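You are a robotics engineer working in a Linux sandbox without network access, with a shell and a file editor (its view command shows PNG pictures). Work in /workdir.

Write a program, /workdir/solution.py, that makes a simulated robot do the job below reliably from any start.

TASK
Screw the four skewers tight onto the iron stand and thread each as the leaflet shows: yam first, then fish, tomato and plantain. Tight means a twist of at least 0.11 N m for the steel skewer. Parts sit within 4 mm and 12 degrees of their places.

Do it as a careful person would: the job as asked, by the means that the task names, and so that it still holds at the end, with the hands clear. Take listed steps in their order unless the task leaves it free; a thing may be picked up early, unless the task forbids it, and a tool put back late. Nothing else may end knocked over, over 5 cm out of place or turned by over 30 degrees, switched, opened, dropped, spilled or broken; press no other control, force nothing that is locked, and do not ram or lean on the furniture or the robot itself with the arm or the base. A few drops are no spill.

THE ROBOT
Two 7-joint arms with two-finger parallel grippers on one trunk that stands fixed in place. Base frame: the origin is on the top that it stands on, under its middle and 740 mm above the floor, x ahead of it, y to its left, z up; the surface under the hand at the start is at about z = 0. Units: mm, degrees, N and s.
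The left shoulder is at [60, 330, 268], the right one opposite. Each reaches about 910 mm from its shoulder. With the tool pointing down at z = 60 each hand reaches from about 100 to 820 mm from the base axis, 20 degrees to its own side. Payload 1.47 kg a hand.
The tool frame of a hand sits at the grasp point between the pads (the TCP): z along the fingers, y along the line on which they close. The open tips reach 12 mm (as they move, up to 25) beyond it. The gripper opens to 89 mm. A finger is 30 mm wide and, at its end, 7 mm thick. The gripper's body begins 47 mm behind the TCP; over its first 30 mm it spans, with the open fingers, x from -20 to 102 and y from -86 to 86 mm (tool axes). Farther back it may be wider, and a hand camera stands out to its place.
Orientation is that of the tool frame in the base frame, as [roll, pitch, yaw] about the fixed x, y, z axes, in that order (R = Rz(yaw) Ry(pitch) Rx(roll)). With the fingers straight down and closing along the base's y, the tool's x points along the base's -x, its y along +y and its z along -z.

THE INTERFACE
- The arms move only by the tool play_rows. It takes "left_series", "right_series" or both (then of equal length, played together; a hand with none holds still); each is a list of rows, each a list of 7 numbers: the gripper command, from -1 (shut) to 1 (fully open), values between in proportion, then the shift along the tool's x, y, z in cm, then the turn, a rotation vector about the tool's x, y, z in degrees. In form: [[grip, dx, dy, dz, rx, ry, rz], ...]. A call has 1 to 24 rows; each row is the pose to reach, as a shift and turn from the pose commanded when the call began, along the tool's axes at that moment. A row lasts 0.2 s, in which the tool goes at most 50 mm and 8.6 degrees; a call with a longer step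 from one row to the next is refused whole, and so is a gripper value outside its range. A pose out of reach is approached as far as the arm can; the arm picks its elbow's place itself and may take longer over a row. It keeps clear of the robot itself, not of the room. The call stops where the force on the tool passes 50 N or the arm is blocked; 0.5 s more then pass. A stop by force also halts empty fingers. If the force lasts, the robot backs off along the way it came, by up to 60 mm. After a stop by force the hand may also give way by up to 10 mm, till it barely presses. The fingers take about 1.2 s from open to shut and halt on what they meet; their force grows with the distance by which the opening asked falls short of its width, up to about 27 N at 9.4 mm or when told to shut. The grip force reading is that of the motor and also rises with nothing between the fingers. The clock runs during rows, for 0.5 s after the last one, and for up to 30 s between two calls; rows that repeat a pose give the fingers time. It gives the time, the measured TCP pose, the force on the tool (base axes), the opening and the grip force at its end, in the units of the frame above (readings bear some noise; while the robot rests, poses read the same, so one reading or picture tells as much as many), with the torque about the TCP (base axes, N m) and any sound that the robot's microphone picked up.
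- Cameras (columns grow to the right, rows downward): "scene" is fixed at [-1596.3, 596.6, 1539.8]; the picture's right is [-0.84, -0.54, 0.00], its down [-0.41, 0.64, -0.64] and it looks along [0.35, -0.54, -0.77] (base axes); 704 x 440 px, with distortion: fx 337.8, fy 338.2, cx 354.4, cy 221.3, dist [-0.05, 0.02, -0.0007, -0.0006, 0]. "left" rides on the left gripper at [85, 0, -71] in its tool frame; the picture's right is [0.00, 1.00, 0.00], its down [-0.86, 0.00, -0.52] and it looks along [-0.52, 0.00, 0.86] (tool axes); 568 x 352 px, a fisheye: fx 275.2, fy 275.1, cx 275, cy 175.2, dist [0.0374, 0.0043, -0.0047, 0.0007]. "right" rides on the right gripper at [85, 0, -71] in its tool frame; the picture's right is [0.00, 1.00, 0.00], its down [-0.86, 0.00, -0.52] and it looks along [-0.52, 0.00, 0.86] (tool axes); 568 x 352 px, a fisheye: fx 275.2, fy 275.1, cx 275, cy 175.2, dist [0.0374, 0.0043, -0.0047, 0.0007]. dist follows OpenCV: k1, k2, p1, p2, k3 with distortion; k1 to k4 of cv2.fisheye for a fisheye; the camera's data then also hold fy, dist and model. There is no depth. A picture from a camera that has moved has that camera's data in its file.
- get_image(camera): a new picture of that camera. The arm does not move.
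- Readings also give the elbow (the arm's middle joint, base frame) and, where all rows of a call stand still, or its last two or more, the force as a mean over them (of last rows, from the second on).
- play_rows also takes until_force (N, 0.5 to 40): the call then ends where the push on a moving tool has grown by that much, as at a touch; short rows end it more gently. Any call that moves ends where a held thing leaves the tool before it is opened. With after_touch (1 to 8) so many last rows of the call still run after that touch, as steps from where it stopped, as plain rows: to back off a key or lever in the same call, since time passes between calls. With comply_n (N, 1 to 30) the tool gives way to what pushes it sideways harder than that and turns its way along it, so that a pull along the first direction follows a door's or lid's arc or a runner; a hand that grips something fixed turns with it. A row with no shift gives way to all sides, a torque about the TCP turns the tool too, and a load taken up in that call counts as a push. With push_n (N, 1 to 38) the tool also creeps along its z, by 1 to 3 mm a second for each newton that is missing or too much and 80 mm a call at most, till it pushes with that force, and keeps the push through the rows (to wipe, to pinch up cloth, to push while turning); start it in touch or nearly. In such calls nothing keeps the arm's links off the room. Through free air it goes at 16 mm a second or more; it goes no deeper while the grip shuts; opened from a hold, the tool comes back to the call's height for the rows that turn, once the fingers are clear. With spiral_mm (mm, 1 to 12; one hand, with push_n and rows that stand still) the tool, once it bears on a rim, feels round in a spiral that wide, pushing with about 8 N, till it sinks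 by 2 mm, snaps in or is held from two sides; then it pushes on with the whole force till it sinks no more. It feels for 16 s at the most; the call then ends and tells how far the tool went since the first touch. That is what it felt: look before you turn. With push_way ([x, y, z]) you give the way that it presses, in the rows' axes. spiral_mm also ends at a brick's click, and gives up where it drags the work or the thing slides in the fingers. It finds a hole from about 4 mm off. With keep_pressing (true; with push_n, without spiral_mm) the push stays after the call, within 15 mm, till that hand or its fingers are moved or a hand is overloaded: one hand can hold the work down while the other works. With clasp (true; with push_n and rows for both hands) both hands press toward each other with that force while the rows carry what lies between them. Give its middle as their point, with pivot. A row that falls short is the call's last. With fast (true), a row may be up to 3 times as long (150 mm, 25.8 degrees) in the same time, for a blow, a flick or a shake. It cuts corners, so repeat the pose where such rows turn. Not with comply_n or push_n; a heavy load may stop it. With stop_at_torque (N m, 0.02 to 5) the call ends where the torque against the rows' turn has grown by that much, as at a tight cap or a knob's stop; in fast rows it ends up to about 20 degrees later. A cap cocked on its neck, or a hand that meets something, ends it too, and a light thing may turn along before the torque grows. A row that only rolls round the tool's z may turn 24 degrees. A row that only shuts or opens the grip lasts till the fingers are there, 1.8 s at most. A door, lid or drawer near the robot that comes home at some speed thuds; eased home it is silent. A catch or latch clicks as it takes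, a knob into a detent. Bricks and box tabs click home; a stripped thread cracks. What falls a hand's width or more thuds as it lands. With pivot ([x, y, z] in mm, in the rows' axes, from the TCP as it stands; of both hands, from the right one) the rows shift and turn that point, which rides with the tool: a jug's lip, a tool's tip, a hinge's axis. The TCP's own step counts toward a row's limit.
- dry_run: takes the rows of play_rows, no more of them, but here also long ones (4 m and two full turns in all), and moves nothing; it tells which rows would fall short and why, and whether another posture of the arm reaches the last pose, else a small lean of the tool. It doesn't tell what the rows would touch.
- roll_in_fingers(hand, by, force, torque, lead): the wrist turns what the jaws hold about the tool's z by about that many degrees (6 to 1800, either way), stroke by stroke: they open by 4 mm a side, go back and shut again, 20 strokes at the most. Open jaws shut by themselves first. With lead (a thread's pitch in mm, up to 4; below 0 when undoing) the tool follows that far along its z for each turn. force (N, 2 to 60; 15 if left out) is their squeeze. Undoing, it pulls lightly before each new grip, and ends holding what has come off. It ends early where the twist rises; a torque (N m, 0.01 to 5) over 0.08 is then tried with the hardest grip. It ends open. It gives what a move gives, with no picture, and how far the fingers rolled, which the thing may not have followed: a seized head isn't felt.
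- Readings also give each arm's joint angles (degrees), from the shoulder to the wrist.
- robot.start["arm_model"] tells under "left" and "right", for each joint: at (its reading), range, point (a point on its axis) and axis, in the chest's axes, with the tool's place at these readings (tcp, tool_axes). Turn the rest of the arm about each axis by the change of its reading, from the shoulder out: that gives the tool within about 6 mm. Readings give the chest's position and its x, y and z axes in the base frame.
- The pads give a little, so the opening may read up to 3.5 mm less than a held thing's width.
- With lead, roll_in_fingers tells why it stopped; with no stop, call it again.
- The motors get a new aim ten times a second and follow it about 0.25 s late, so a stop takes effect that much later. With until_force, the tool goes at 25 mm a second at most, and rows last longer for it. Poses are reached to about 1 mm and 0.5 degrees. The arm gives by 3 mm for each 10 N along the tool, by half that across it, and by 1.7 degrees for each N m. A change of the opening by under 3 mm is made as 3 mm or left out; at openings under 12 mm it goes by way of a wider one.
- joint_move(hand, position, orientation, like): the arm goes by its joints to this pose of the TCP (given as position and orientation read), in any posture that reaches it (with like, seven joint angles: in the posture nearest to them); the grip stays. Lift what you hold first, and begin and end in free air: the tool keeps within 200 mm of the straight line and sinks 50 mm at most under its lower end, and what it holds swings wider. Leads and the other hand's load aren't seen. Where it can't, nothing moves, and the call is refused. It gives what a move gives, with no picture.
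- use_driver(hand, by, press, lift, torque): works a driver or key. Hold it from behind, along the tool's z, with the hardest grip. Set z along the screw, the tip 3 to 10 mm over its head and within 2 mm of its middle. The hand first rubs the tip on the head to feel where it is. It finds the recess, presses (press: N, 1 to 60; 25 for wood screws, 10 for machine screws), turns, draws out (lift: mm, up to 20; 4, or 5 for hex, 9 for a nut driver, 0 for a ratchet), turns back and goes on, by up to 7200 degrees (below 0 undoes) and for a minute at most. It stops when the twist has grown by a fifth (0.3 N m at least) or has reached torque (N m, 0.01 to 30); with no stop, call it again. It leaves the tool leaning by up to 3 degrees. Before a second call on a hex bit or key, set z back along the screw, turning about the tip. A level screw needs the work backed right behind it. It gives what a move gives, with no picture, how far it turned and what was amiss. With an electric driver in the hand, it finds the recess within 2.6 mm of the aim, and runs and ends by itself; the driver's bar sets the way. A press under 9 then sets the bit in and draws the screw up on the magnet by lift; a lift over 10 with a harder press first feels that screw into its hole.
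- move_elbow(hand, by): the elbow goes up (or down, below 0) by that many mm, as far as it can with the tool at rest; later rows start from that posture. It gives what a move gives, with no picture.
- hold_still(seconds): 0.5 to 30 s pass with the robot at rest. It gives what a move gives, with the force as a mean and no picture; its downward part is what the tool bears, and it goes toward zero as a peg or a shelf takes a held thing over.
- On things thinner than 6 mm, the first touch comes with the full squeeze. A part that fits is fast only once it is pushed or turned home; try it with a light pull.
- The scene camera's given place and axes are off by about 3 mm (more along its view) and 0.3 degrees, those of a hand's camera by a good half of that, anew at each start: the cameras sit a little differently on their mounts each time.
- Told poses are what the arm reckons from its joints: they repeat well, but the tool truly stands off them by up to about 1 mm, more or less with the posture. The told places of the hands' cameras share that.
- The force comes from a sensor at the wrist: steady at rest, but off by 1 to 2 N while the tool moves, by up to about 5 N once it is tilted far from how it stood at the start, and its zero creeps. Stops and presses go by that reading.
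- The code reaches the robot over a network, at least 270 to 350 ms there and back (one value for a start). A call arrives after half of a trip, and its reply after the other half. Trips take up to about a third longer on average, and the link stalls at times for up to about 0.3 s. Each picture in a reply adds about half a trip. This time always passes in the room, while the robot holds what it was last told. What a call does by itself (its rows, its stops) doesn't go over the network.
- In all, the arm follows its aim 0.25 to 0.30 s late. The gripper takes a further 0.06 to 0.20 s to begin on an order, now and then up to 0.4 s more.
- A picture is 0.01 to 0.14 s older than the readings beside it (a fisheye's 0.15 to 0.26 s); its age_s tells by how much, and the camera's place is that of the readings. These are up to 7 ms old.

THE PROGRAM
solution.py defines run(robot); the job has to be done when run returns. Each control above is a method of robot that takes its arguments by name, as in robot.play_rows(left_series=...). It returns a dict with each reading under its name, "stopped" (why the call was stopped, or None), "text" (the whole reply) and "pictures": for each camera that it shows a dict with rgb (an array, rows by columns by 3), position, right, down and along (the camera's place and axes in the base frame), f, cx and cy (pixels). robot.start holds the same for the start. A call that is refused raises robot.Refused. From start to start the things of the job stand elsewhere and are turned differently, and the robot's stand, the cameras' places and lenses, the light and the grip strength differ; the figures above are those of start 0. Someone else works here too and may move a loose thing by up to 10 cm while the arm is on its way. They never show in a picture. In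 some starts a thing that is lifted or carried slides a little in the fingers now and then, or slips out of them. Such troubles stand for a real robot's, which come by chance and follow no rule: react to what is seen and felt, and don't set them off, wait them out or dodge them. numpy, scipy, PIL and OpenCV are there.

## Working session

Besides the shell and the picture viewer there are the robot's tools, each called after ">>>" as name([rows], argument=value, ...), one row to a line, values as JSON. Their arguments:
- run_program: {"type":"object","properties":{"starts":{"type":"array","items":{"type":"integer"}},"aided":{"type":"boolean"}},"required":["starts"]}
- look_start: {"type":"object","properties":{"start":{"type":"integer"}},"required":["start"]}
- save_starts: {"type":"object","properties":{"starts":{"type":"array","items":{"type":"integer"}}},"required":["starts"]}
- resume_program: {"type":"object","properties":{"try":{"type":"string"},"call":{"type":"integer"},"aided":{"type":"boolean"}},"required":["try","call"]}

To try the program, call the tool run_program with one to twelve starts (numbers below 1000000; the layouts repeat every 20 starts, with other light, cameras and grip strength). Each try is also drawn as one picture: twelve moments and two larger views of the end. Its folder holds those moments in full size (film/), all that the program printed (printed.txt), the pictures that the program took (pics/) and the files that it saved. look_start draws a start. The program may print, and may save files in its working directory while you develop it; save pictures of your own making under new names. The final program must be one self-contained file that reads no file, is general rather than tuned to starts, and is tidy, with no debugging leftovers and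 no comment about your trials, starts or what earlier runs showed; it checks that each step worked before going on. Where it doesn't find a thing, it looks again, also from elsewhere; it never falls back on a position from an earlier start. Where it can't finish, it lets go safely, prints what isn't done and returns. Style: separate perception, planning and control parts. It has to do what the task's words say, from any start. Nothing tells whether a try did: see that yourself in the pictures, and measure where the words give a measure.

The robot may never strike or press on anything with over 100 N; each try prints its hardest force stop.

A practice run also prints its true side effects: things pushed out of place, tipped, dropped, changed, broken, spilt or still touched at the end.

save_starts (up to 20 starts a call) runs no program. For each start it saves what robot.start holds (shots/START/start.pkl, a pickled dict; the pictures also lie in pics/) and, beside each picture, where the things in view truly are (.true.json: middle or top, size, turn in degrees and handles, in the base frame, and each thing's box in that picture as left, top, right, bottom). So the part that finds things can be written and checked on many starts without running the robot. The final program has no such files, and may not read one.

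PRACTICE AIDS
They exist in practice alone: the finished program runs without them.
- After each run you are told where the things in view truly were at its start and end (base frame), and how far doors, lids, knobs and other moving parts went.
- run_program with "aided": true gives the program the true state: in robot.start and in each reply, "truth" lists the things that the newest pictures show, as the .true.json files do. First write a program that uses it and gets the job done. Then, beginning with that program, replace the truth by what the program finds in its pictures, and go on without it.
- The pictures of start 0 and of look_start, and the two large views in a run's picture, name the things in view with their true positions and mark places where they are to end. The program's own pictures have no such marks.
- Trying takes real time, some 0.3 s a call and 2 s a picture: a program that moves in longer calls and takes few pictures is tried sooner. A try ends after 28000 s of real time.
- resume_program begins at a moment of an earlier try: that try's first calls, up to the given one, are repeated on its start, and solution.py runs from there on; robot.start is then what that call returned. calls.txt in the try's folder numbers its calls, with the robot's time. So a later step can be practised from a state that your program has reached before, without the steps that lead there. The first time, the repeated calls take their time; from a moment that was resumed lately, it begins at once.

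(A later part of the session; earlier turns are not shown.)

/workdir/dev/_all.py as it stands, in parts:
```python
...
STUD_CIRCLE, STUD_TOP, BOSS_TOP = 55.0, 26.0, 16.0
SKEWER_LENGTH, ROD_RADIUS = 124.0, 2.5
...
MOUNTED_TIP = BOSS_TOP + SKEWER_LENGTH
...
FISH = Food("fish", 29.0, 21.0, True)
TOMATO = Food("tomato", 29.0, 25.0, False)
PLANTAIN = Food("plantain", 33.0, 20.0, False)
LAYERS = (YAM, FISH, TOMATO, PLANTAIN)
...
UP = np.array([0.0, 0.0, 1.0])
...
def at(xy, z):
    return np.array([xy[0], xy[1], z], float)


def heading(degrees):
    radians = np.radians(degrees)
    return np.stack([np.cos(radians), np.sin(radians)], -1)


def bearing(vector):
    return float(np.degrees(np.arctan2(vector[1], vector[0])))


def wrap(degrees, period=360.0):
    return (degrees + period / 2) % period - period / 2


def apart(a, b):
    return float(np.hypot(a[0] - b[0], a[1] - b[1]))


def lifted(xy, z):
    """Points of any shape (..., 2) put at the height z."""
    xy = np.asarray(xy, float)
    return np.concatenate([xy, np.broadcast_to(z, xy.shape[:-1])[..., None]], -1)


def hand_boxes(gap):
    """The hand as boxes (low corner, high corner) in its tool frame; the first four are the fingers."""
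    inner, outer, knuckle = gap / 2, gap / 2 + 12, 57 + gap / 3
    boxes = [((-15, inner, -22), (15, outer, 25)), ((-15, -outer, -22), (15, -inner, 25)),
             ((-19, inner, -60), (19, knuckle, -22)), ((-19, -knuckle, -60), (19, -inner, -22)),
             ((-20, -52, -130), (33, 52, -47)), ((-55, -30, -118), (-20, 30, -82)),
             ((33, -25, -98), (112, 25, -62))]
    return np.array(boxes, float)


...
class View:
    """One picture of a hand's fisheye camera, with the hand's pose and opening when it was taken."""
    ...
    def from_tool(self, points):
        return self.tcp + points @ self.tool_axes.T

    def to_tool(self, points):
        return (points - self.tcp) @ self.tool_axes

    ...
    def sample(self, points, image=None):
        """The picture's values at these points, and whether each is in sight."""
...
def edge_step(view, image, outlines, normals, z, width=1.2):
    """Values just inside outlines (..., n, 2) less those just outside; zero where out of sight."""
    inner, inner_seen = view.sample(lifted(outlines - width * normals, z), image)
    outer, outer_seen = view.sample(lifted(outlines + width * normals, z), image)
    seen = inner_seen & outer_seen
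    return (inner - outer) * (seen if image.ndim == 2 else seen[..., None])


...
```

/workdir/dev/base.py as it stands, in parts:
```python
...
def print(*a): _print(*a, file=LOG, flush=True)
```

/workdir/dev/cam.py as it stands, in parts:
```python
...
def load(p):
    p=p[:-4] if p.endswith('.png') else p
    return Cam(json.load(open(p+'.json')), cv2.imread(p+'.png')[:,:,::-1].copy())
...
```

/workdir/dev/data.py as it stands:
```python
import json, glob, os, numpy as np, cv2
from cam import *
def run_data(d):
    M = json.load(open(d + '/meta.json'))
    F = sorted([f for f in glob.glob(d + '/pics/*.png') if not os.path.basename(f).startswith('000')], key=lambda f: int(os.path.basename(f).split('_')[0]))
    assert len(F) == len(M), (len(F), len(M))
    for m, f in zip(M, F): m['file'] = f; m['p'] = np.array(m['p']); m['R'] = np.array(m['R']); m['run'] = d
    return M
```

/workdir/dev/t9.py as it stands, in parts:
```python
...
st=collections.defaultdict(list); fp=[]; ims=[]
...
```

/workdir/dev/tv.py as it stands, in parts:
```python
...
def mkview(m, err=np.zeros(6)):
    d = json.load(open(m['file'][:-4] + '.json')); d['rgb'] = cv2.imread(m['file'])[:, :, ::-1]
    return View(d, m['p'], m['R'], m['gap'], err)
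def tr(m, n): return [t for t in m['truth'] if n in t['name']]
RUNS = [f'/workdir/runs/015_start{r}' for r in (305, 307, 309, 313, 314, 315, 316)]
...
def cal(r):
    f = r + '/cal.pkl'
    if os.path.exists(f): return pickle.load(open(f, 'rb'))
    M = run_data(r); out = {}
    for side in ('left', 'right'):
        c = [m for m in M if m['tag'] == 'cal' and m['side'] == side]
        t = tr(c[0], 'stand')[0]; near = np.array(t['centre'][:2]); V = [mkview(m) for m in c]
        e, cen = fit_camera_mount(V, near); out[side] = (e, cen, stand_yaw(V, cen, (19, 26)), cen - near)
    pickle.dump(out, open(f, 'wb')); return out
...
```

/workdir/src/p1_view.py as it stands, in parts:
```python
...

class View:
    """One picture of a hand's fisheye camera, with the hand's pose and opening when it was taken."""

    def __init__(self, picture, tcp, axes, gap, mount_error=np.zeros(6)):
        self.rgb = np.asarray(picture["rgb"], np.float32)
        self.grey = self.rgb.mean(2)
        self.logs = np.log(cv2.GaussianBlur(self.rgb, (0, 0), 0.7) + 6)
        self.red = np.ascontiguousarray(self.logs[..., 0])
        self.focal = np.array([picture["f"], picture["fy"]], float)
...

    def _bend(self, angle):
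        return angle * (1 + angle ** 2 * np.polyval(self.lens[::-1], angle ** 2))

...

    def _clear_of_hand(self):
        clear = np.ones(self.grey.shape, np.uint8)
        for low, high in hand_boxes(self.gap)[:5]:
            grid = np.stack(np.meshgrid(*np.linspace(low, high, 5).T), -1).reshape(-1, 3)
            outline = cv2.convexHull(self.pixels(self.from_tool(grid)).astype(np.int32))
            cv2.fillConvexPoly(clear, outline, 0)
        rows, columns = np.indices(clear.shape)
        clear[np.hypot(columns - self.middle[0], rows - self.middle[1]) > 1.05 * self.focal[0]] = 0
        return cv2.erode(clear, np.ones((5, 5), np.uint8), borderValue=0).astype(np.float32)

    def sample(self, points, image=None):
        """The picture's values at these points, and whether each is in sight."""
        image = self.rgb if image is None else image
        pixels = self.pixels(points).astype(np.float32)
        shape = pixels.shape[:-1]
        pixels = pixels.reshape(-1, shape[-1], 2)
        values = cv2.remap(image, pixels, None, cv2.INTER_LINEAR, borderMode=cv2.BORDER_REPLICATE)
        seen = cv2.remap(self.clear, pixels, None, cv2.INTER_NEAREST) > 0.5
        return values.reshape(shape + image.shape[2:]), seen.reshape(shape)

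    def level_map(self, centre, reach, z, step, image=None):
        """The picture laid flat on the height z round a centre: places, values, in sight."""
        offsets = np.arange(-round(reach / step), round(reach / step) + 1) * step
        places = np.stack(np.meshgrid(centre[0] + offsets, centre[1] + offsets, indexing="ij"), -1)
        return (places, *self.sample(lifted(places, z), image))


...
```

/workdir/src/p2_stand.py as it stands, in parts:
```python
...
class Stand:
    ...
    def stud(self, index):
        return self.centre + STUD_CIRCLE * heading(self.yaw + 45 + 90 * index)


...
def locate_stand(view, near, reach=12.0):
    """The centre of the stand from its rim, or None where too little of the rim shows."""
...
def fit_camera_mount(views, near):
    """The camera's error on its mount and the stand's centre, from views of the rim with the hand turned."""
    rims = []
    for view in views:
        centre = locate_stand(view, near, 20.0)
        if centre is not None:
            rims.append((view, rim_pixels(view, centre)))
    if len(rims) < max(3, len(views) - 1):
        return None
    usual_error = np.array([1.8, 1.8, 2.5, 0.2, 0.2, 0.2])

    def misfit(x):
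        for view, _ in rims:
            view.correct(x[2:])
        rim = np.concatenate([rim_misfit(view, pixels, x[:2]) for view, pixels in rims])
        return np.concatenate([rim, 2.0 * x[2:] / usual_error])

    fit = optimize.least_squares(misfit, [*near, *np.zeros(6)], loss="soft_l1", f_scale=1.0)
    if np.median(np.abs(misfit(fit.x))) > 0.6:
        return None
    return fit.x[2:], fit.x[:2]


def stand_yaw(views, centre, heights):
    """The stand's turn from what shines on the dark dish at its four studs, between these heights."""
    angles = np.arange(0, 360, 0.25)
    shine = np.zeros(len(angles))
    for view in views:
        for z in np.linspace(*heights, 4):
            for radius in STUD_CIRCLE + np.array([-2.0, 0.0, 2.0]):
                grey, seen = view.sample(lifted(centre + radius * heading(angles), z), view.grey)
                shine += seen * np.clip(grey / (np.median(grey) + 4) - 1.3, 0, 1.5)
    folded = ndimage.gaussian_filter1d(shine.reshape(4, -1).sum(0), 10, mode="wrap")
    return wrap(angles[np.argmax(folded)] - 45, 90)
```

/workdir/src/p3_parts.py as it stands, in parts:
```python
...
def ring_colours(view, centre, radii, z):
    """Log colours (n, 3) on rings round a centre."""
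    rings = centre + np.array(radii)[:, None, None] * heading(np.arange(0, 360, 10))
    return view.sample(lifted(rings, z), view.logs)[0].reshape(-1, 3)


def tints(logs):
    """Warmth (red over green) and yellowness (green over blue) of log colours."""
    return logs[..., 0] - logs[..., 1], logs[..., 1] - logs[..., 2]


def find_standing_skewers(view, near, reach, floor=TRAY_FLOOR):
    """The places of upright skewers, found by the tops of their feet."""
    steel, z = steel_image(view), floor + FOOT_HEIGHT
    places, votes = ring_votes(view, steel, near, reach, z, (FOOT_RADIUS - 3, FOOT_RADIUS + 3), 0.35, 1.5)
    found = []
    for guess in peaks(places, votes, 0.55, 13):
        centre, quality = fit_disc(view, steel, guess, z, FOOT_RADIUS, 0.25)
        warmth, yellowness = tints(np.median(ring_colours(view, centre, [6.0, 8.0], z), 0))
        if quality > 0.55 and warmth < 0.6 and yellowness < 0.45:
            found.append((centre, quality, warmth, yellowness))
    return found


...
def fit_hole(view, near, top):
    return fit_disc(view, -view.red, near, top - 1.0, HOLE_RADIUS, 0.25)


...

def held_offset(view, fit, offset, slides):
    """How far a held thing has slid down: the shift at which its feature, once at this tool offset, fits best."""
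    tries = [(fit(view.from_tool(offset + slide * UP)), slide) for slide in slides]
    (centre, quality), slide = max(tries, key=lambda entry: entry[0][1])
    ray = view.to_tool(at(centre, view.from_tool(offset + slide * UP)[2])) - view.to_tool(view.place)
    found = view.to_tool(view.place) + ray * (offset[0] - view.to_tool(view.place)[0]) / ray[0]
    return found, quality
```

```bash
cd /workdir/dev; cat > t11.py <<'EOF'
from tv import *
for r in RUNS:
    M=run_data(r); hist=[]; last={}
    for m in M:
        s=tr(m,'stand')
        if s:
            e=(tuple(s[0]['centre'][:2]),s[0]['yaw'])
            if not hist or hist[-1][1]!=e: hist.append((m['tag'],e))
            for t in tr(m,'steel'):
                if t['centre'][2]>75 and t['centre'][2]<80:
                    k=int(wrap(bearing(np.subtract(t['centre'],s[0]['centre']))-45+44)//90)%4
                    v=(m['tag'][:5],int(wrap(t['yaw']-s[0]['yaw'])))
                    if k not in last or last[k][-1][1]!=v[1]: last.setdefault(k,[]).append(v)
    print(r[-3:],hist[:7]); print('    ',last)
EOF
python3 t11.py; grep -h -i 'torque' /workdir/runs/0*/log.txt | cut -c1-220 | sort | uniq -c | sort -rn | head -8; grep -l stop_at_torque *.py
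```

```text
305 [('survey', ((324.0, -194.0), -81.0)), ('skewer_hover', ((324.0, -193.0), -81.0))]
     {0: [('held', 3)]}
307 [('survey', ((267.0, -183.0), 77.0)), ('skewer_hover', ((267.0, -183.0), 76.0))]
     {0: [('held', -160), ('after', -159)], 1: [('held', -160)]}
309 [('survey', ((248.0, -93.0), -83.0)), ('tilt_high', ((248.0, -92.0), -83.0))]
     {}
313 [('survey', ((363.0, -196.0), 8.0))]
     {0: [('held', -97)]}
314 [('survey', ((361.0, -190.0), -94.0)), ('tilt_high', ((361.0, -191.0), -94.0)), ('hover', ((363.0, -213.0), -87.0)), ('hover', ((365.0, -235.0), -77.0))]
     {3: [('tilt_', 30), ('tilt_', 14)], 1: [('tilt_', 31), ('tilt_', 14)], 0: [('tilt_', 31), ('mount', 14)]}
315 [('survey', ((326.0, -195.0), -85.0)), ('tilt_high', ((326.0, -194.0), -85.0))]
     {}
316 [('survey', ((304.0, -191.0), -82.0))]
     {0: [('tilt_', 15)]}
      1 thr 0.26 phi 107.5 F [-0.5  0.   0. ] M [ 0.07  0.03 -0.06] ['stopped in row 12 (left hand): the torque grew by the amount asked; the commanded pose is now the measured one'] [([247.0, -154.0], -84.0)]
      1 thr 0.22 phi 109.2 F [-0.2 -0.4  0. ] M [ 0.07  0.   -0.06] ['stopped in row 12 (left hand): the torque grew by the amount asked; the commanded pose is now the measured one'] [([247.0, -154.0], -84.0)]
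      1 thr 0.18 phi 111.9 F [-0.6  0.7  0.1] M [ 0.09  0.01 -0.08] ['stopped in row 10 (left hand): the torque grew by the amount asked; the commanded pose is now the measured one'] [([247.0, -154.0], -84.0)]
      1 thr 0.15 phi 117.7 F [0.1 0.7 0.2] M [ 0.06  0.03 -0.09] ['stopped in row 7 (left hand): the torque grew by the amount asked; the commanded pose is now the measured one'] [([247.0, -154.0], -84.0)]
      1 thr 0.12 phi 128.7 F [0.3 0.9 0.4] M [ 0.05  0.01 -0.13] ['stopped in row 3 (left hand): the torque grew by the amount asked; the commanded pose is now the measured one'] [([247.0, -154.0], -84.0)]
      1 thr 0.09 phi 126.4 F [-0.1 -0.2  0.3] M [ 0.08  0.03 -0.15] ['stopped in row 3 (left hand): the torque grew by the amount asked; the commanded pose is now the measured one'] [([247.0, -154.0], -84.0)]
      1 thr 0.06 phi 119.9 F [0.4 0.3 0.2] M [ 0.09 -0.04 -0.05] ['stopped in row 6 (left hand): the torque grew by the amount asked; the commanded pose is now the measured one'] [([247.0, -154.0], -84.0)]
      1 g -1.0 thr 0.06 per 8 M0 -0.01 turned 59.9 M [-0.04  0.05 -0.02] F [0.4 0.1 0.2] stopped in row 9 (left hand): the torque grew by the amount asked; the commanded pose is now the measured one [([247.0, -154.0], -84.0)]
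explore5.py
explore7.py
```

```bash
cd /workdir/dev; python3 - <<'EOF'
s=open('../src/p2_stand.py').read()
i=s.index('def stand_yaw'); s=s[:i]+'''def stud_shine(view, studs):
    """How strongly a bare steel stud shows on the dark dish at each of these places (n, 2)."""
    rings = studs[:, None] + np.concatenate([radius * heading(np.arange(0, 360, 45)) for radius in (1.0, 2.5, 8.0)])
    shine = 0.0
    for z in np.linspace(BOSS_TOP + 3, STUD_TOP, 4):
        light, seen = view.sample(lifted(rings, z), view.red)
        shine += seen.all(1) * np.clip(light[:, :16] - np.median(light[:, 16:], 1)[:, None], 0, 0.8).mean(1)
    return shine / 2


def rod_edges(view, studs, lowest):
    """How strongly both edges of an upright rod show at each of these places (n, 2), from a height to its tip."""
    away = studs - view.place[:2]
    distance = np.linalg.norm(away, axis=1)
    across = (away / distance[:, None])[:, None, ::-1] * [1, -1]
    heights = np.linspace(lowest + 3, MOUNTED_TIP - 8, 16)
    edges = []
    for side in (across, -across):
        outline = np.repeat(studs[:, None] + ROD_RADIUS * side, len(heights), 1)
        edges.append(np.tanh(np.linalg.norm(edge_step(view, view.logs, outline, side, heights), axis=-1) / 0.5))
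    return np.minimum(*edges).mean(1) * np.clip(distance / 60, 0, 1)


def stand_yaw(views, centre, near, reach, stack_tops):
    """The stand's turn, and the evidence for it, from its bare studs (stack top None) and its skewers."""
    yaws = near + np.arange(-reach, reach + 0.01, 0.25)
    evidence = np.zeros(len(yaws))
    for view in views:
        for index, top in enumerate(stack_tops):
            studs = centre + STUD_CIRCLE * heading(yaws + 45 + 90 * index)
            evidence += stud_shine(view, studs) if top is None else rod_edges(view, studs, top)
    evidence = ndimage.gaussian_filter1d(evidence, 3, mode="nearest") / len(views)
    return float(yaws[np.argmax(evidence)]), float(evidence.max() - np.median(evidence))


'''
open('../src/p2_stand.py','w').write(s)
s=open('../src/p3_parts.py').read()
i=s.index('def held_offset'); s=s[:i]+'''def held_hole(view, food):
    """The tool offset of the hole of a piece that still lies on its support, or None."""


def slide_of_held(view, offset):
    """How far a held piece has slid down from the tool offset at which its top's middle was, or None."""
    fits = []
    for slide in (0.0, 4.0, 8.0, 12.0):
        top = view.from_tool(offset + slide * UP)
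        centre, quality = fit_hole(view, top, top[2])
        fits.append((quality, view.to_tool(at(centre, top[2] - 1.0))))
    quality, seen = max(fits, key=lambda fit: fit[0])
    camera = view.to_tool(view.place)
    hole = camera + (seen - camera) * (offset[0] - camera[0]) / (seen[0] - camera[0])
    return hole[2] - 1.0 - offset[2], hole[1], quality


def colour_match(logs, food):
    """Which of these log colours could be this food's."""
    warmth, yellowness = tints(logs)
    if food is TOMATO:
        return warmth > 0.9
    if food is PLANTAIN:
        return (yellowness > 0.6) & (warmth > 0.1) & (warmth < 0.85)
    if food is FISH:
        return (warmth > 0.03) & (warmth < 0.7) & (yellowness < warmth + 0.1)
    return (warmth > -0.05) & (warmth < 0.3) & (yellowness > warmth + 0.1) & (yellowness < 0.6)


def shows_on_skewer(view, food, stud, top):
    """The share of a ring round a skewer, at the height of a piece's top, that has the food's colour."""
    radii, z = ([8.0, 10.0, 12.0], top - 7) if food is TOMATO else ([6.0, 8.5, 11.0], top)
    logs = ring_colours(view, stud, radii, z)
    dish = np.percentile(ring_colours(view, stud, [20.0, 24.0], BOSS_TOP)[:, 0], 25)
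    return float(np.mean(colour_match(logs, food) & (logs[:, 0] > dish + 0.5)))


'''
s=s.replace('''        if quality > 0.55 and warmth < 0.6 and yellowness < 0.45:
            found.append((centre, quality, warmth, yellowness))''','''        around = np.percentile(tints(ring_colours(view, centre, [15.0], z))[0], 75)
        if quality > 0.55 and abs(warmth - 0.05) < 0.2 and yellowness < 0.35 and around < warmth - 0.05:
            found.append((centre, quality, warmth, around))''')
open('../src/p3_parts.py','w').write(s)
s=open('tv.py').read()
s=s.replace("""    return View(d, m['p'], m['R'], m['gap'], err)""","""    c, A = rig(m['run'], m['side']); B = np.array([d['right'], d['down'], d['along']]); R = Rotation.from_matrix(B.T @ A).as_matrix()
    return View(d, d['position'] - R @ c, R, m['gap'], err)
import functools
@functools.cache
def rig(r, side):
    m = [m for m in run_data(r) if m['side'] == side and 'gripped' in m['tag']]; d = [json.load(open(k['file'][:-4] + '.json')) for k in m]
    return np.mean([k['R'].T @ (e['position'] - k['p']) for k, e in zip(m, d)], 0), np.mean([np.array([e['right'], e['down'], e['along']]) @ k['R'] for k, e in zip(m, d)], 0)""").replace("stand_yaw(V, cen, (19, 26))","stand_yaw(V, cen, 0, 45, [None] * 4)[0]")
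open('tv.py','w').write(s)
EOF
rm ../runs/*/cal.pkl; python3 t9.py 2>&1 | head -16 | grep -v '^3[01][0-9] \['; cat > t12.py <<'EOF'
from tv import *
import collections
F={f.name:f for f in LAYERS}
for r in RUNS:
    C=cal(r); tops=[None]*4; st=collections.defaultdict(list); n=collections.Counter(); bad=0
    for m in run_data(r):
        tag=m['tag']
        if tag not in ('skewer_over','tilt_high','mounted','gripped','held','after'): continue
        if r.endswith('314') and n['after']>=14: break
        e,cen,yaw,off=C[m['side']]; v=mkview(m,e); S=Stand(cen,yaw)
        k=min(range(4),key=lambda i:apart(S.stud(i),m.get('at',m['p'])))
        if tag=='gripped':
            f=F[m['name']]; c,q=fit_hole(v,np.add(m['at'][:2],off),4+f.height); o=v.to_tool(at(c,4+f.height)); st['grip'+f.name].append([*(v.tool_axes[:2,:2].T@(c-off-m['at'][:2])),o[1],q]); continue
        if tag=='tilt_high': tops[k]=32
        if tag=='held':
            f=F[m['name']]
            if m['gap']<f.width-1.5-1: continue
            s,y,q=slide_of_held(v,o); st['held'+f.name].append([s,y,q]); st['before'+f.name].append([shows_on_skewer(v,f,S.stud(k),tops[k]+f.height)])
        if tag=='after': tops[k]+=f.height; st['on'+f.name].append([shows_on_skewer(v,f,S.stud(k),tops[k])]); n['after']+=1
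        c=locate_stand(v,cen)
        if c is None: st['fail'+tag].append([1]); continue
        y,q=stand_yaw([v],c,yaw,45,tops); st['stand'+tag+m['side'][0]].append([*(c-cen),y-yaw,q])
    print(r[-3:],C['left'][2],C['right'][2])
    for k,a in st.items():
        a=np.array(a)
        if k.startswith('stand'): print('  ',k[5:],len(a),'med',np.median(a,0),'maxabs',np.abs(a).max(0)[:3],'minq %.2f'%a[:,3].min())
    print('   grip',[(k[4:7],np.mean(a,0)[:3].round(1).tolist(),float(np.min(a,0)[3].round(2))) for k,a in st.items() if k.startswith('grip')])
    print('   held',[(k[4:7],np.array(a)[:,0].round(1).tolist(),float(np.min(a,0)[2].round(2))) for k,a in st.items() if k.startswith('held')])
    print('   on/before',[(f,float(np.min(st['on'+f]).round(2)),float(np.max(st['before'+f]).round(2))) for f in F],{k:len(a) for k,a in st.items() if k.startswith('fail')})
EOF
python3 t12.py
```

```text
313 only 3
316 only 3
survey 54 mean [ 1.04 -0.34  0.84  0.05 -0.35] sd [0.88 0.55 0.1  0.02 0.07] min [-0.65 -1.31  0.57  0.   -0.46] max [ 3.76  1.04  0.97  0.09 -0.2 ]
skewer_hover 28 mean [-0.12  0.34  0.97  0.02 -0.14] sd [0.47 0.47 0.01 0.03 0.04] min [-1.2  -0.65  0.93 -0.02 -0.25] max [ 0.72  1.24  0.99  0.1  -0.07]
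skewer_gripped 28 mean [-0.3   0.13  0.98  0.02 -0.18] sd [0.48 0.66 0.01 0.03 0.06] min [-1.31 -1.4   0.94 -0.03 -0.37] max [ 1.12  1.25  0.99  0.11 -0.07]
2
('309', 'skewer_gripped', array([359., 236.]), array([ 0.66, -0.12, -0.18]))
('315', 'skewer_gripped', array([409.,  76.]), array([ 0.57, -0.12, -0.19]))
Traceback (most recent call last):
305 8.5 8.5
   skewer_overl 4 med [ 0.04  0.27 -0.12  2.95] maxabs [0.49 0.43 0.75] minq 2.51
   tilt_highl 3 med [0.09 0.92 0.5  0.97] maxabs [0.1  1.2  1.25] minq 0.56
   mountedl 1 med [-0.05  0.35  0.5   1.71] maxabs [0.05 0.35 0.5 ] minq 1.71
   heldl 7 med [0.12 0.75 0.25 1.55] maxabs [0.87 0.96 0.75] minq 1.34
   afterl 7 med [0.02 0.88 0.5  1.32] maxabs [0.25 0.97 0.75] minq 1.04
   heldr 8 med [0.16 0.74 0.25 1.72] maxabs [0.45 1.26 0.25] minq 1.67
   afterr 8 med [0.03 0.65 0.12 1.61] maxabs [0.21 1.06 0.5 ] minq 1.46
   grip [('yam', [-0.3, 0.0, 0.5], 0.99), ('fis', [-0.4, -0.2, -0.1], 0.99), ('tom', [-0.8, 0.8, -0.1], 0.99), ('pla', [0.3, 0.8, 0.6], 0.99)]
   held [('yam', [0.2, 0.1, 0.6, 0.2], 0.94), ('fis', [0.1, -0.2, -0.2, 0.0], 0.99), ('tom', [-0.5, -0.2, -0.4, -0.1], 0.99), ('pla', [0.5, -0.4, -0.3], 0.97)]
   on/before [('yam', 1.0, 0.15), ('fish', 0.95, 0.0), ('tomato', 0.86, 0.0), ('plantain', 0.99, 0.0)] {'failtilt_high': 1}
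307 -13.5 -13.5
   skewer_overl 4 med [-0.03  0.03  0.    3.45] maxabs [0.17 0.47 0.75] minq 2.14
   tilt_highl 3 med [ 0.06 -0.84  0.    0.9 ] maxabs [ 0.7   0.99 31.75] minq 0.14
   mountedl 1 med [-0.3   0.26 -0.25  1.78] maxabs [0.3  0.26 0.25] minq 1.78
   heldl 7 med [-0.06  0.28  0.    1.48] maxabs [0.31 0.53 0.5 ] minq 1.08
   afterl 7 med [-0.19  0.39 -0.25  1.33] maxabs [0.49 0.61 0.75] minq 1.10
   heldr 8 med [-0.43  0.58 -0.25  1.76] maxabs [0.97 1.32 0.25] minq 1.62
   afterr 8 med [-0.46  0.15  0.    1.82] maxabs [0.97 0.74 0.75] minq 1.45
   grip [('yam', [-0.1, -0.4, -0.7], 0.94), ('fis', [-1.5, -1.1, -0.7], 0.99), ('tom', [-2.5, -1.4, -0.6], 1.0), ('pla', [-0.4, -0.6, -1.1], 0.97)]
   held [('yam', [-0.7, 1.0, -0.2, 0.4], 0.72), ('fis', [0.4, -0.2, 0.1, 0.5], 0.97), ('tom', [0.1, 0.2, 0.3, 0.3], 0.95), ('pla', [-0.9, -0.5, 1.0], 0.77)]
   on/before [('yam', 1.0, 0.3), ('fish', 1.0, 0.05), ('tomato', 0.91, 0.0), ('plantain', 0.99, 0.01)] {'failtilt_high': 1}
309 7.0 6.75
   skewer_overl 4 med [-0.31  0.16 -0.5   3.38] maxabs [0.44 0.96 0.75] minq 3.00
   tilt_highl 3 med [-0.07  0.07  0.25  1.13] maxabs [0.46 0.97 0.5 ] minq 0.43
   mountedl 1 med [-0.17  1.15 -0.25  2.1 ] maxabs [0.17 1.15 0.25] minq 2.10
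   heldl 18 med [0.09 1.27 0.   1.67] maxabs [0.59 1.84 0.25] minq 1.38
   afterl 4 med [ 0.04  1.37 -0.12  1.51] maxabs [0.29 1.82 1.25] minq 1.00
   heldr 8 med [0.03 1.57 0.25 1.78] maxabs [1.43 1.89 0.5 ] minq 1.64
   afterr 8 med [0.03 1.23 0.25 1.77] maxabs [0.51 1.64 0.5 ] minq 1.44
   grip [('yam', [-0.2, 0.0, -1.0], 0.98), ('fis', [0.6, -0.9, 0.8], 0.99), ('tom', [-0.3, -1.2, 0.7], 0.94), ('pla', [-0.0, -0.1, -1.1], 0.99)]
   held [('yam', [0.2, 0.3, 9.4, 11.8, 9.2, 5.8, 18.3, 18.1, 7.1], 0.42), ('fis', [-0.1, -0.5, 0.1, -0.1], 0.98), ('tom', [-0.4, -0.3, -1.4, -0.5], 0.97), ('pla', [0.2, -0.4, 2.2, 3.6, 1.9, 1.7, 12.7, 4.0, -0.0], 0.79)]
   on/before [('yam', 1.0, 0.01), ('fish', 0.99, 0.44), ('tomato', 0.84, 0.0), ('plantain', 0.94, 0.0)] {'failtilt_high': 1}
313 8.25 8.25
   skewer_overl 4 med [ 0.09 -0.04 -0.25  3.03] maxabs [0.21 0.45 0.75] minq 2.25
   tilt_highl 3 med [ 0.11 -0.03  0.    0.97] maxabs [0.2  0.12 0.5 ] minq 0.50
   mountedl 1 med [ 0.37 -0.22  0.25  1.8 ] maxabs [0.37 0.22 0.25] minq 1.80
   heldl 7 med [ 0.2  -0.38  0.    1.56] maxabs [1.6  0.48 0.75] minq 1.26
   afterl 7 med [ 0.06 -0.01 -0.25  1.35] maxabs [0.37 0.29 1.  ] minq 0.95
   heldr 8 med [-0.08  0.16 -0.25  1.6 ] maxabs [0.73 0.61 0.75] minq 1.16
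   afterr 8 med [-0.06  0.11 -0.38  1.55] maxabs [0.37 0.28 0.5 ] minq 1.31
   grip [('yam', [-0.9, 0.6, 1.5], 0.98), ('fis', [-0.0, -1.5, -2.0], 0.99), ('tom', [-0.9, -1.7, -2.2], 0.99), ('pla', [-0.5, 0.9, 1.5], 0.99)]
   held [('yam', [0.3, -0.1, -0.2, 0.1], 0.97), ('fis', [-0.0, -0.0, -0.1, 0.1], 0.97), ('tom', [-0.3, 0.2, -0.5, -0.1], 0.94), ('pla', [-0.2, -0.2, -0.2], 0.99)]
   on/before [('yam', 1.0, 0.11), ('fish', 0.98, 0.0), ('tomato', 0.88, 0.0), ('plantain', 0.97, 0.0)] {'failtilt_high': 1}
314 -4.25 -4.25
   skewer_overl 4 med [0.36 0.13 0.   2.95] maxabs [0.49 0.42 0.5 ] minq 2.35
   tilt_highl 3 med [-0.91 -1.25  0.5   1.03] maxabs [ 1.15  1.35 25.75] minq 0.03
   mountedl 1 med [ 0.36 -0.39  0.    1.67] maxabs [0.36 0.39 0.  ] minq 1.67
   heldl 6 med [ 0.57  0.08 -0.25  1.51] maxabs [0.87 0.32 0.75] minq 1.24
   afterl 6 med [0.35 0.03 0.   1.35] maxabs [0.61 0.36 0.75] minq 0.75
   heldr 8 med [ 0.1  -0.09  0.    1.76] maxabs [0.22 0.24 0.25] minq 1.63
   afterr 8 med [-0.1  -0.17  0.    1.63] maxabs [0.53 0.39 0.75] minq 1.52
   grip [('yam', [-0.3, -1.9, 0.6], 0.98), ('fis', [0.5, -0.5, -0.5], 0.99), ('tom', [-0.7, -0.7, -0.6], 1.0), ('pla', [-0.9, -1.9, 0.4], 0.98)]
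   held [('yam', [-0.4, 0.1, -0.5], 0.96), ('fis', [0.3, -0.1, 0.2, 0.4], 0.96), ('tom', [-0.4, -0.3, 0.1, -0.5], 0.93), ('pla', [-0.4, 0.1, 0.4], 0.94)]
   on/before [('yam', 1.0, 0.09), ('fish', 1.0, 0.43), ('tomato', 0.92, 0.0), ('plantain', 0.98, 0.0)] {'failtilt_high': 1}
315 5.0 5.5
   skewer_overl 4 med [-0.34  0.06  0.38  3.13] maxabs [0.79 0.93 0.75] minq 2.67
   tilt_highl 4 med [-0.23  0.02 -0.12  0.78] maxabs [ 0.99  0.71 25.  ] minq 0.08
   mountedl 1 med [-0.85  0.77 -0.25  1.85] maxabs [0.85 0.77 0.25] minq 1.85
   heldl 7 med [-0.55  0.89  0.    1.61] maxabs [0.68 0.98 0.25] minq 1.32
   afterl 7 med [-0.69  1.02  0.    1.47] maxabs [0.81 1.21 1.5 ] minq 1.09
   heldr 8 med [-0.86  1.39 -0.25  1.77] maxabs [1.17 1.62 0.5 ] minq 1.58
   afterr 8 med [-0.97  1.05 -0.12  1.58] maxabs [1.49 1.3  0.5 ] minq 1.49
   grip [('yam', [-0.3, -0.0, 0.1], 0.99), ('fis', [-0.4, -1.0, 0.4], 1.0), ('tom', [-1.2, -1.1, 0.1], 1.0), ('pla', [-0.6, -0.3, -0.2], 0.99)]
   held [('yam', [0.2, 0.1, 0.3, 0.2], 0.97), ('fis', [0.2, -0.1, 0.1, 0.1], 0.98), ('tom', [-0.2, 0.1, -0.2, -0.4], 0.99), ('pla', [-0.3, 0.1, -0.2], 0.97)]
   on/before [('yam', 1.0, 0.02), ('fish', 0.99, 0.05), ('tomato', 0.84, 0.0), ('plantain', 0.99, 0.0)] {}
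316 8.25 8.25
   skewer_overl 4 med [-0.14  0.2  -0.38  3.04] maxabs [0.31 0.57 0.75] minq 2.69
   tilt_highl 3 med [-0.81  0.03 -0.5   1.16] maxabs [0.87 0.39 0.75] minq 0.47
   mountedl 1 med [-0.45  0.29 -0.75  2.21] maxabs [0.45 0.29 0.75] minq 2.21
   heldl 7 med [-0.07  0.53 -0.75  1.76] maxabs [0.41 1.03 1.  ] minq 1.40
   afterl 7 med [-0.31  0.68 -1.    1.49] maxabs [0.52 0.9  1.25] minq 1.01
   heldr 8 med [-0.36  0.83 -0.75  1.8 ] maxabs [0.68 0.98 0.75] minq 1.73
   afterr 8 med [-0.55  0.47 -0.75  1.72] maxabs [0.69 0.62 0.75] minq 1.50
   grip [('yam', [0.5, 0.0, 0.5], 0.99), ('fis', [0.1, -0.6, -1.5], 0.99), ('tom', [-1.5, -0.3, -1.7], 0.99), ('pla', [0.1, -0.6, 0.3], 0.99)]
   held [('yam', [0.2, 0.1, -0.0, 0.2], 0.97), ('fis', [0.1, -0.2, -0.2, -0.2], 0.98), ('tom', [-0.0, -0.1, -0.2, -0.4], 0.99), ('pla', [0.7, -0.8, -0.1], 0.96)]
   on/before [('yam', 1.0, 0.25), ('fish', 0.99, 0.0), ('tomato', 0.9, 0.0), ('plantain', 0.98, 0.0)] {'failtilt_high': 1}
```

```bash
cd /workdir/dev; python3 - <<'EOF'
s=open('../src/p1_view.py').read()
i=s.index('class View'); j=s.index('    def _bend')
s=s[:i]+'''def camera_axes(picture):
    return Rotation.from_matrix(np.array([picture[key] for key in ("right", "down", "along")], float)).as_matrix()


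@dataclass
class Mount:
    """Where a camera rides on its hand: told place and axes in the tool frame, and their error (shift, turn)."""
    place: np.ndarray
    axes: np.ndarray
    error: np.ndarray = field(default_factory=lambda: np.zeros(6))


class View:
    """One picture of a hand's fisheye camera, tied to the pose and the opening of the hand at rest."""

    def __init__(self, picture, tcp, gap, mount):
        rgb = np.asarray(picture["rgb"], np.float32)
        self.grey = rgb.mean(2)
        self.logs = np.log(cv2.GaussianBlur(rgb, (0, 0), 0.7) + 6)
        self.red = np.ascontiguousarray(self.logs[..., 0])
        self.focal = np.array([picture["f"], picture["fy"]], float)
        self.middle = np.array([picture["cx"], picture["cy"]], float)
        self.lens = np.array(picture["dist"], float)
        self.tcp, self.mount = np.array(tcp, float), mount
        self.tool_axes = camera_axes(picture).T @ mount.axes
        self.correct(mount.error)
        self.clear = self._clear_of_hand(gap)

    def correct(self, error):
        self.place = self.from_tool(self.mount.place + error[:3])
        self.axes = Rotation.from_rotvec(error[3:], degrees=True).as_matrix() @ self.mount.axes @ self.tool_axes.T

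'''+s[j:]
s=s.replace("def _clear_of_hand(self):","def _clear_of_hand(self, gap):").replace("hand_boxes(self.gap)","hand_boxes(gap)")
s=s.replace("def sample(self, points, image=None):","def sample(self, points, image):").replace("        image = self.rgb if image is None else image\n","").replace("step, image=None):","step, image):")
open('../src/p1_view.py','w').write(s)
s=open('../src/p2_stand.py').read().replace("[1.8, 1.8, 2.5, 0.2, 0.2, 0.2]","[2.5, 2.5, 2.5, 0.2, 0.2, 0.2]"); open('../src/p2_stand.py','w').write(s)
s=open('tv.py').read()
i=s.index("    c, A = rig("); j=s.index("import functools")
s=s[:i]+"""    c, A = rig(m['run'], m['side']); v = View(d, m['p'], m['gap'], Mount(c, Rotation.from_matrix(A).as_matrix(), err)); v.rgb = d['rgb'].astype(np.float32)
    return v
"""+s[j:]
open('tv.py','w').write(s)
EOF
rm ../runs/*/cal.pkl; python3 -c "
from tv import *
for r in RUNS:
    C=cal(r); print(r[-3:],[(C[s][0],C[s][3]) for s in C])
"; python3 t12.py | grep -E 'grip|heldr|heldl'
```

```text
305 [(array([-1.52, -0.43,  0.24,  0.34, -0.14, -0.06]), array([ 0.03, -0.39])), (array([ 0.76, -0.44, -3.29, -0.16, -0.17, -0.06]), array([-0.17,  0.39]))]
307 [(array([ 1.37, -1.63,  0.27, -0.07, -0.48, -0.1 ]), array([ 0.71, -0.69])), (array([-1.51, -0.76,  2.88,  0.41, -0.17, -0.07]), array([0.27, 1.22]))]
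309 [(array([-0.88, -1.33,  0.19,  0.01, -0.54, -0.1 ]), array([ 0.53, -0.4 ])), (array([ 2.27, -1.94,  0.38, -0.04, -0.31, -0.1 ]), array([ 0.07, -0.33]))]
313 [(array([ 0.76, -1.44, -2.04,  0.03, -0.  , -0.01]), array([0.18, 0.33])), (array([0.17, 1.67, 1.54, 0.09, 0.06, 0.05]), array([0.39, 0.48]))]
314 [(array([-3.14,  2.48,  1.94,  0.02,  0.17,  0.09]), array([-1.77,  0.1 ])), (array([ 1.78, -0.06, -2.67,  0.16, -0.12, -0.05]), array([-0.2 , -0.56]))]
315 [(array([-0.66,  0.21, -0.52,  0.04, -0.2 , -0.06]), array([ 0.47, -0.36])), (array([ 1.35, -1.84, -2.41,  0.08, -0.18, -0.08]), array([ 0.37, -0.35]))]
316 [(array([ 1.94, -0.65,  0.72, -0.  , -0.08, -0.05]), array([-0.08,  0.29])), (array([-4.46,  0.76,  1.46,  0.04, -0.11, -0.04]), array([0.09, 0.51]))]
   heldl 7 med [0.2  0.9  0.25 1.55] maxabs [1.01 1.24 0.5 ] minq 1.34
   heldr 8 med [-0.02  0.99  0.    1.72] maxabs [0.17 1.38 0.25] minq 1.64
   grip [('yam', [-0.6, 0.1, 0.0], 0.99), ('fis', [-1.0, -0.9, -0.6], 0.99), ('tom', [-1.6, 0.2, -0.6], 0.99), ('pla', [0.1, 0.7, 0.2], 0.99)]
   heldl 7 med [-0.42  0.02 -0.25  1.41] maxabs [0.7  0.45 0.5 ] minq 1.07
   heldr 8 med [-0.64  0.71  0.    1.8 ] maxabs [1.42 1.28 0.5 ] minq 1.61
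   grip [('yam', [-0.5, -1.1, -1.2], 0.94), ('fis', [-0.6, -0.5, -0.4], 0.99), ('tom', [-1.2, -0.9, -0.3], 1.0), ('pla', [-1.0, -1.6, -1.6], 0.97)]
   heldl 18 med [-0.75  1.12 -0.62  1.56] maxabs [1.54 1.89 1.75] minq 1.28
   heldr 8 med [-0.27  1.56  0.12  1.75] maxabs [0.56 2.56 0.25] minq 1.67
   grip [('yam', [-0.3, -0.9, -1.5], 0.98), ('fis', [0.5, -1.4, -0.6], 0.99), ('tom', [-0.3, -1.5, -0.7], 0.94), ('pla', [-0.2, -0.7, -1.4], 0.99)]
   heldl 7 med [ 0.49 -0.1   0.    1.53] maxabs [2.87 0.93 0.75] minq 1.32
   heldr 8 med [ 0.01 -0.23 -0.25  1.61] maxabs [1.4  0.71 0.5 ] minq 1.27
   grip [('yam', [-0.7, 0.7, 0.3], 0.98), ('fis', [-0.4, -1.1, -0.3], 0.99), ('tom', [-1.2, -1.4, -0.5], 0.99), ('pla', [-0.4, 1.0, 0.3], 0.99)]
   heldl 6 med [0.67 0.17 0.   1.48] maxabs [1.07 0.76 3.  ] minq 0.83
   heldr 8 med [-0.04 -0.08 -0.12  1.76] maxabs [0.45 0.36 0.5 ] minq 1.60
   grip [('yam', [-0.7, -0.8, 1.4], 0.98), ('fis', [0.3, -0.9, -0.8], 0.99), ('tom', [-0.9, -1.1, -1.0], 1.0), ('pla', [-1.3, -0.8, 1.1], 0.98)]
   heldl 7 med [-0.59  1.    0.    1.62] maxabs [0.94 1.43 0.5 ] minq 1.33
   heldr 8 med [-0.82  1.5  -0.25  1.8 ] maxabs [1.07 1.8  0.5 ] minq 1.59
   grip [('yam', [-1.0, -0.0, 0.3], 0.99), ('fis', [-0.3, -1.2, -0.7], 1.0), ('tom', [-0.9, -1.4, -0.9], 1.0), ('pla', [-1.2, -0.4, 0.1], 0.99)]
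   heldl 7 med [-0.22  0.29 -0.75  1.8 ] maxabs [1.08 1.07 1.25] minq 1.42
   heldr 8 med [-0.58  0.82 -0.75  1.81] maxabs [0.93 1.24 1.  ] minq 1.71
   grip [('yam', [0.6, -0.3, 0.1], 0.99), ('fis', [-0.3, -0.8, -0.8], 0.99), ('tom', [-1.6, -0.6, -1.0], 0.99), ('pla', [-0.1, -1.1, -0.2], 0.99)]
```

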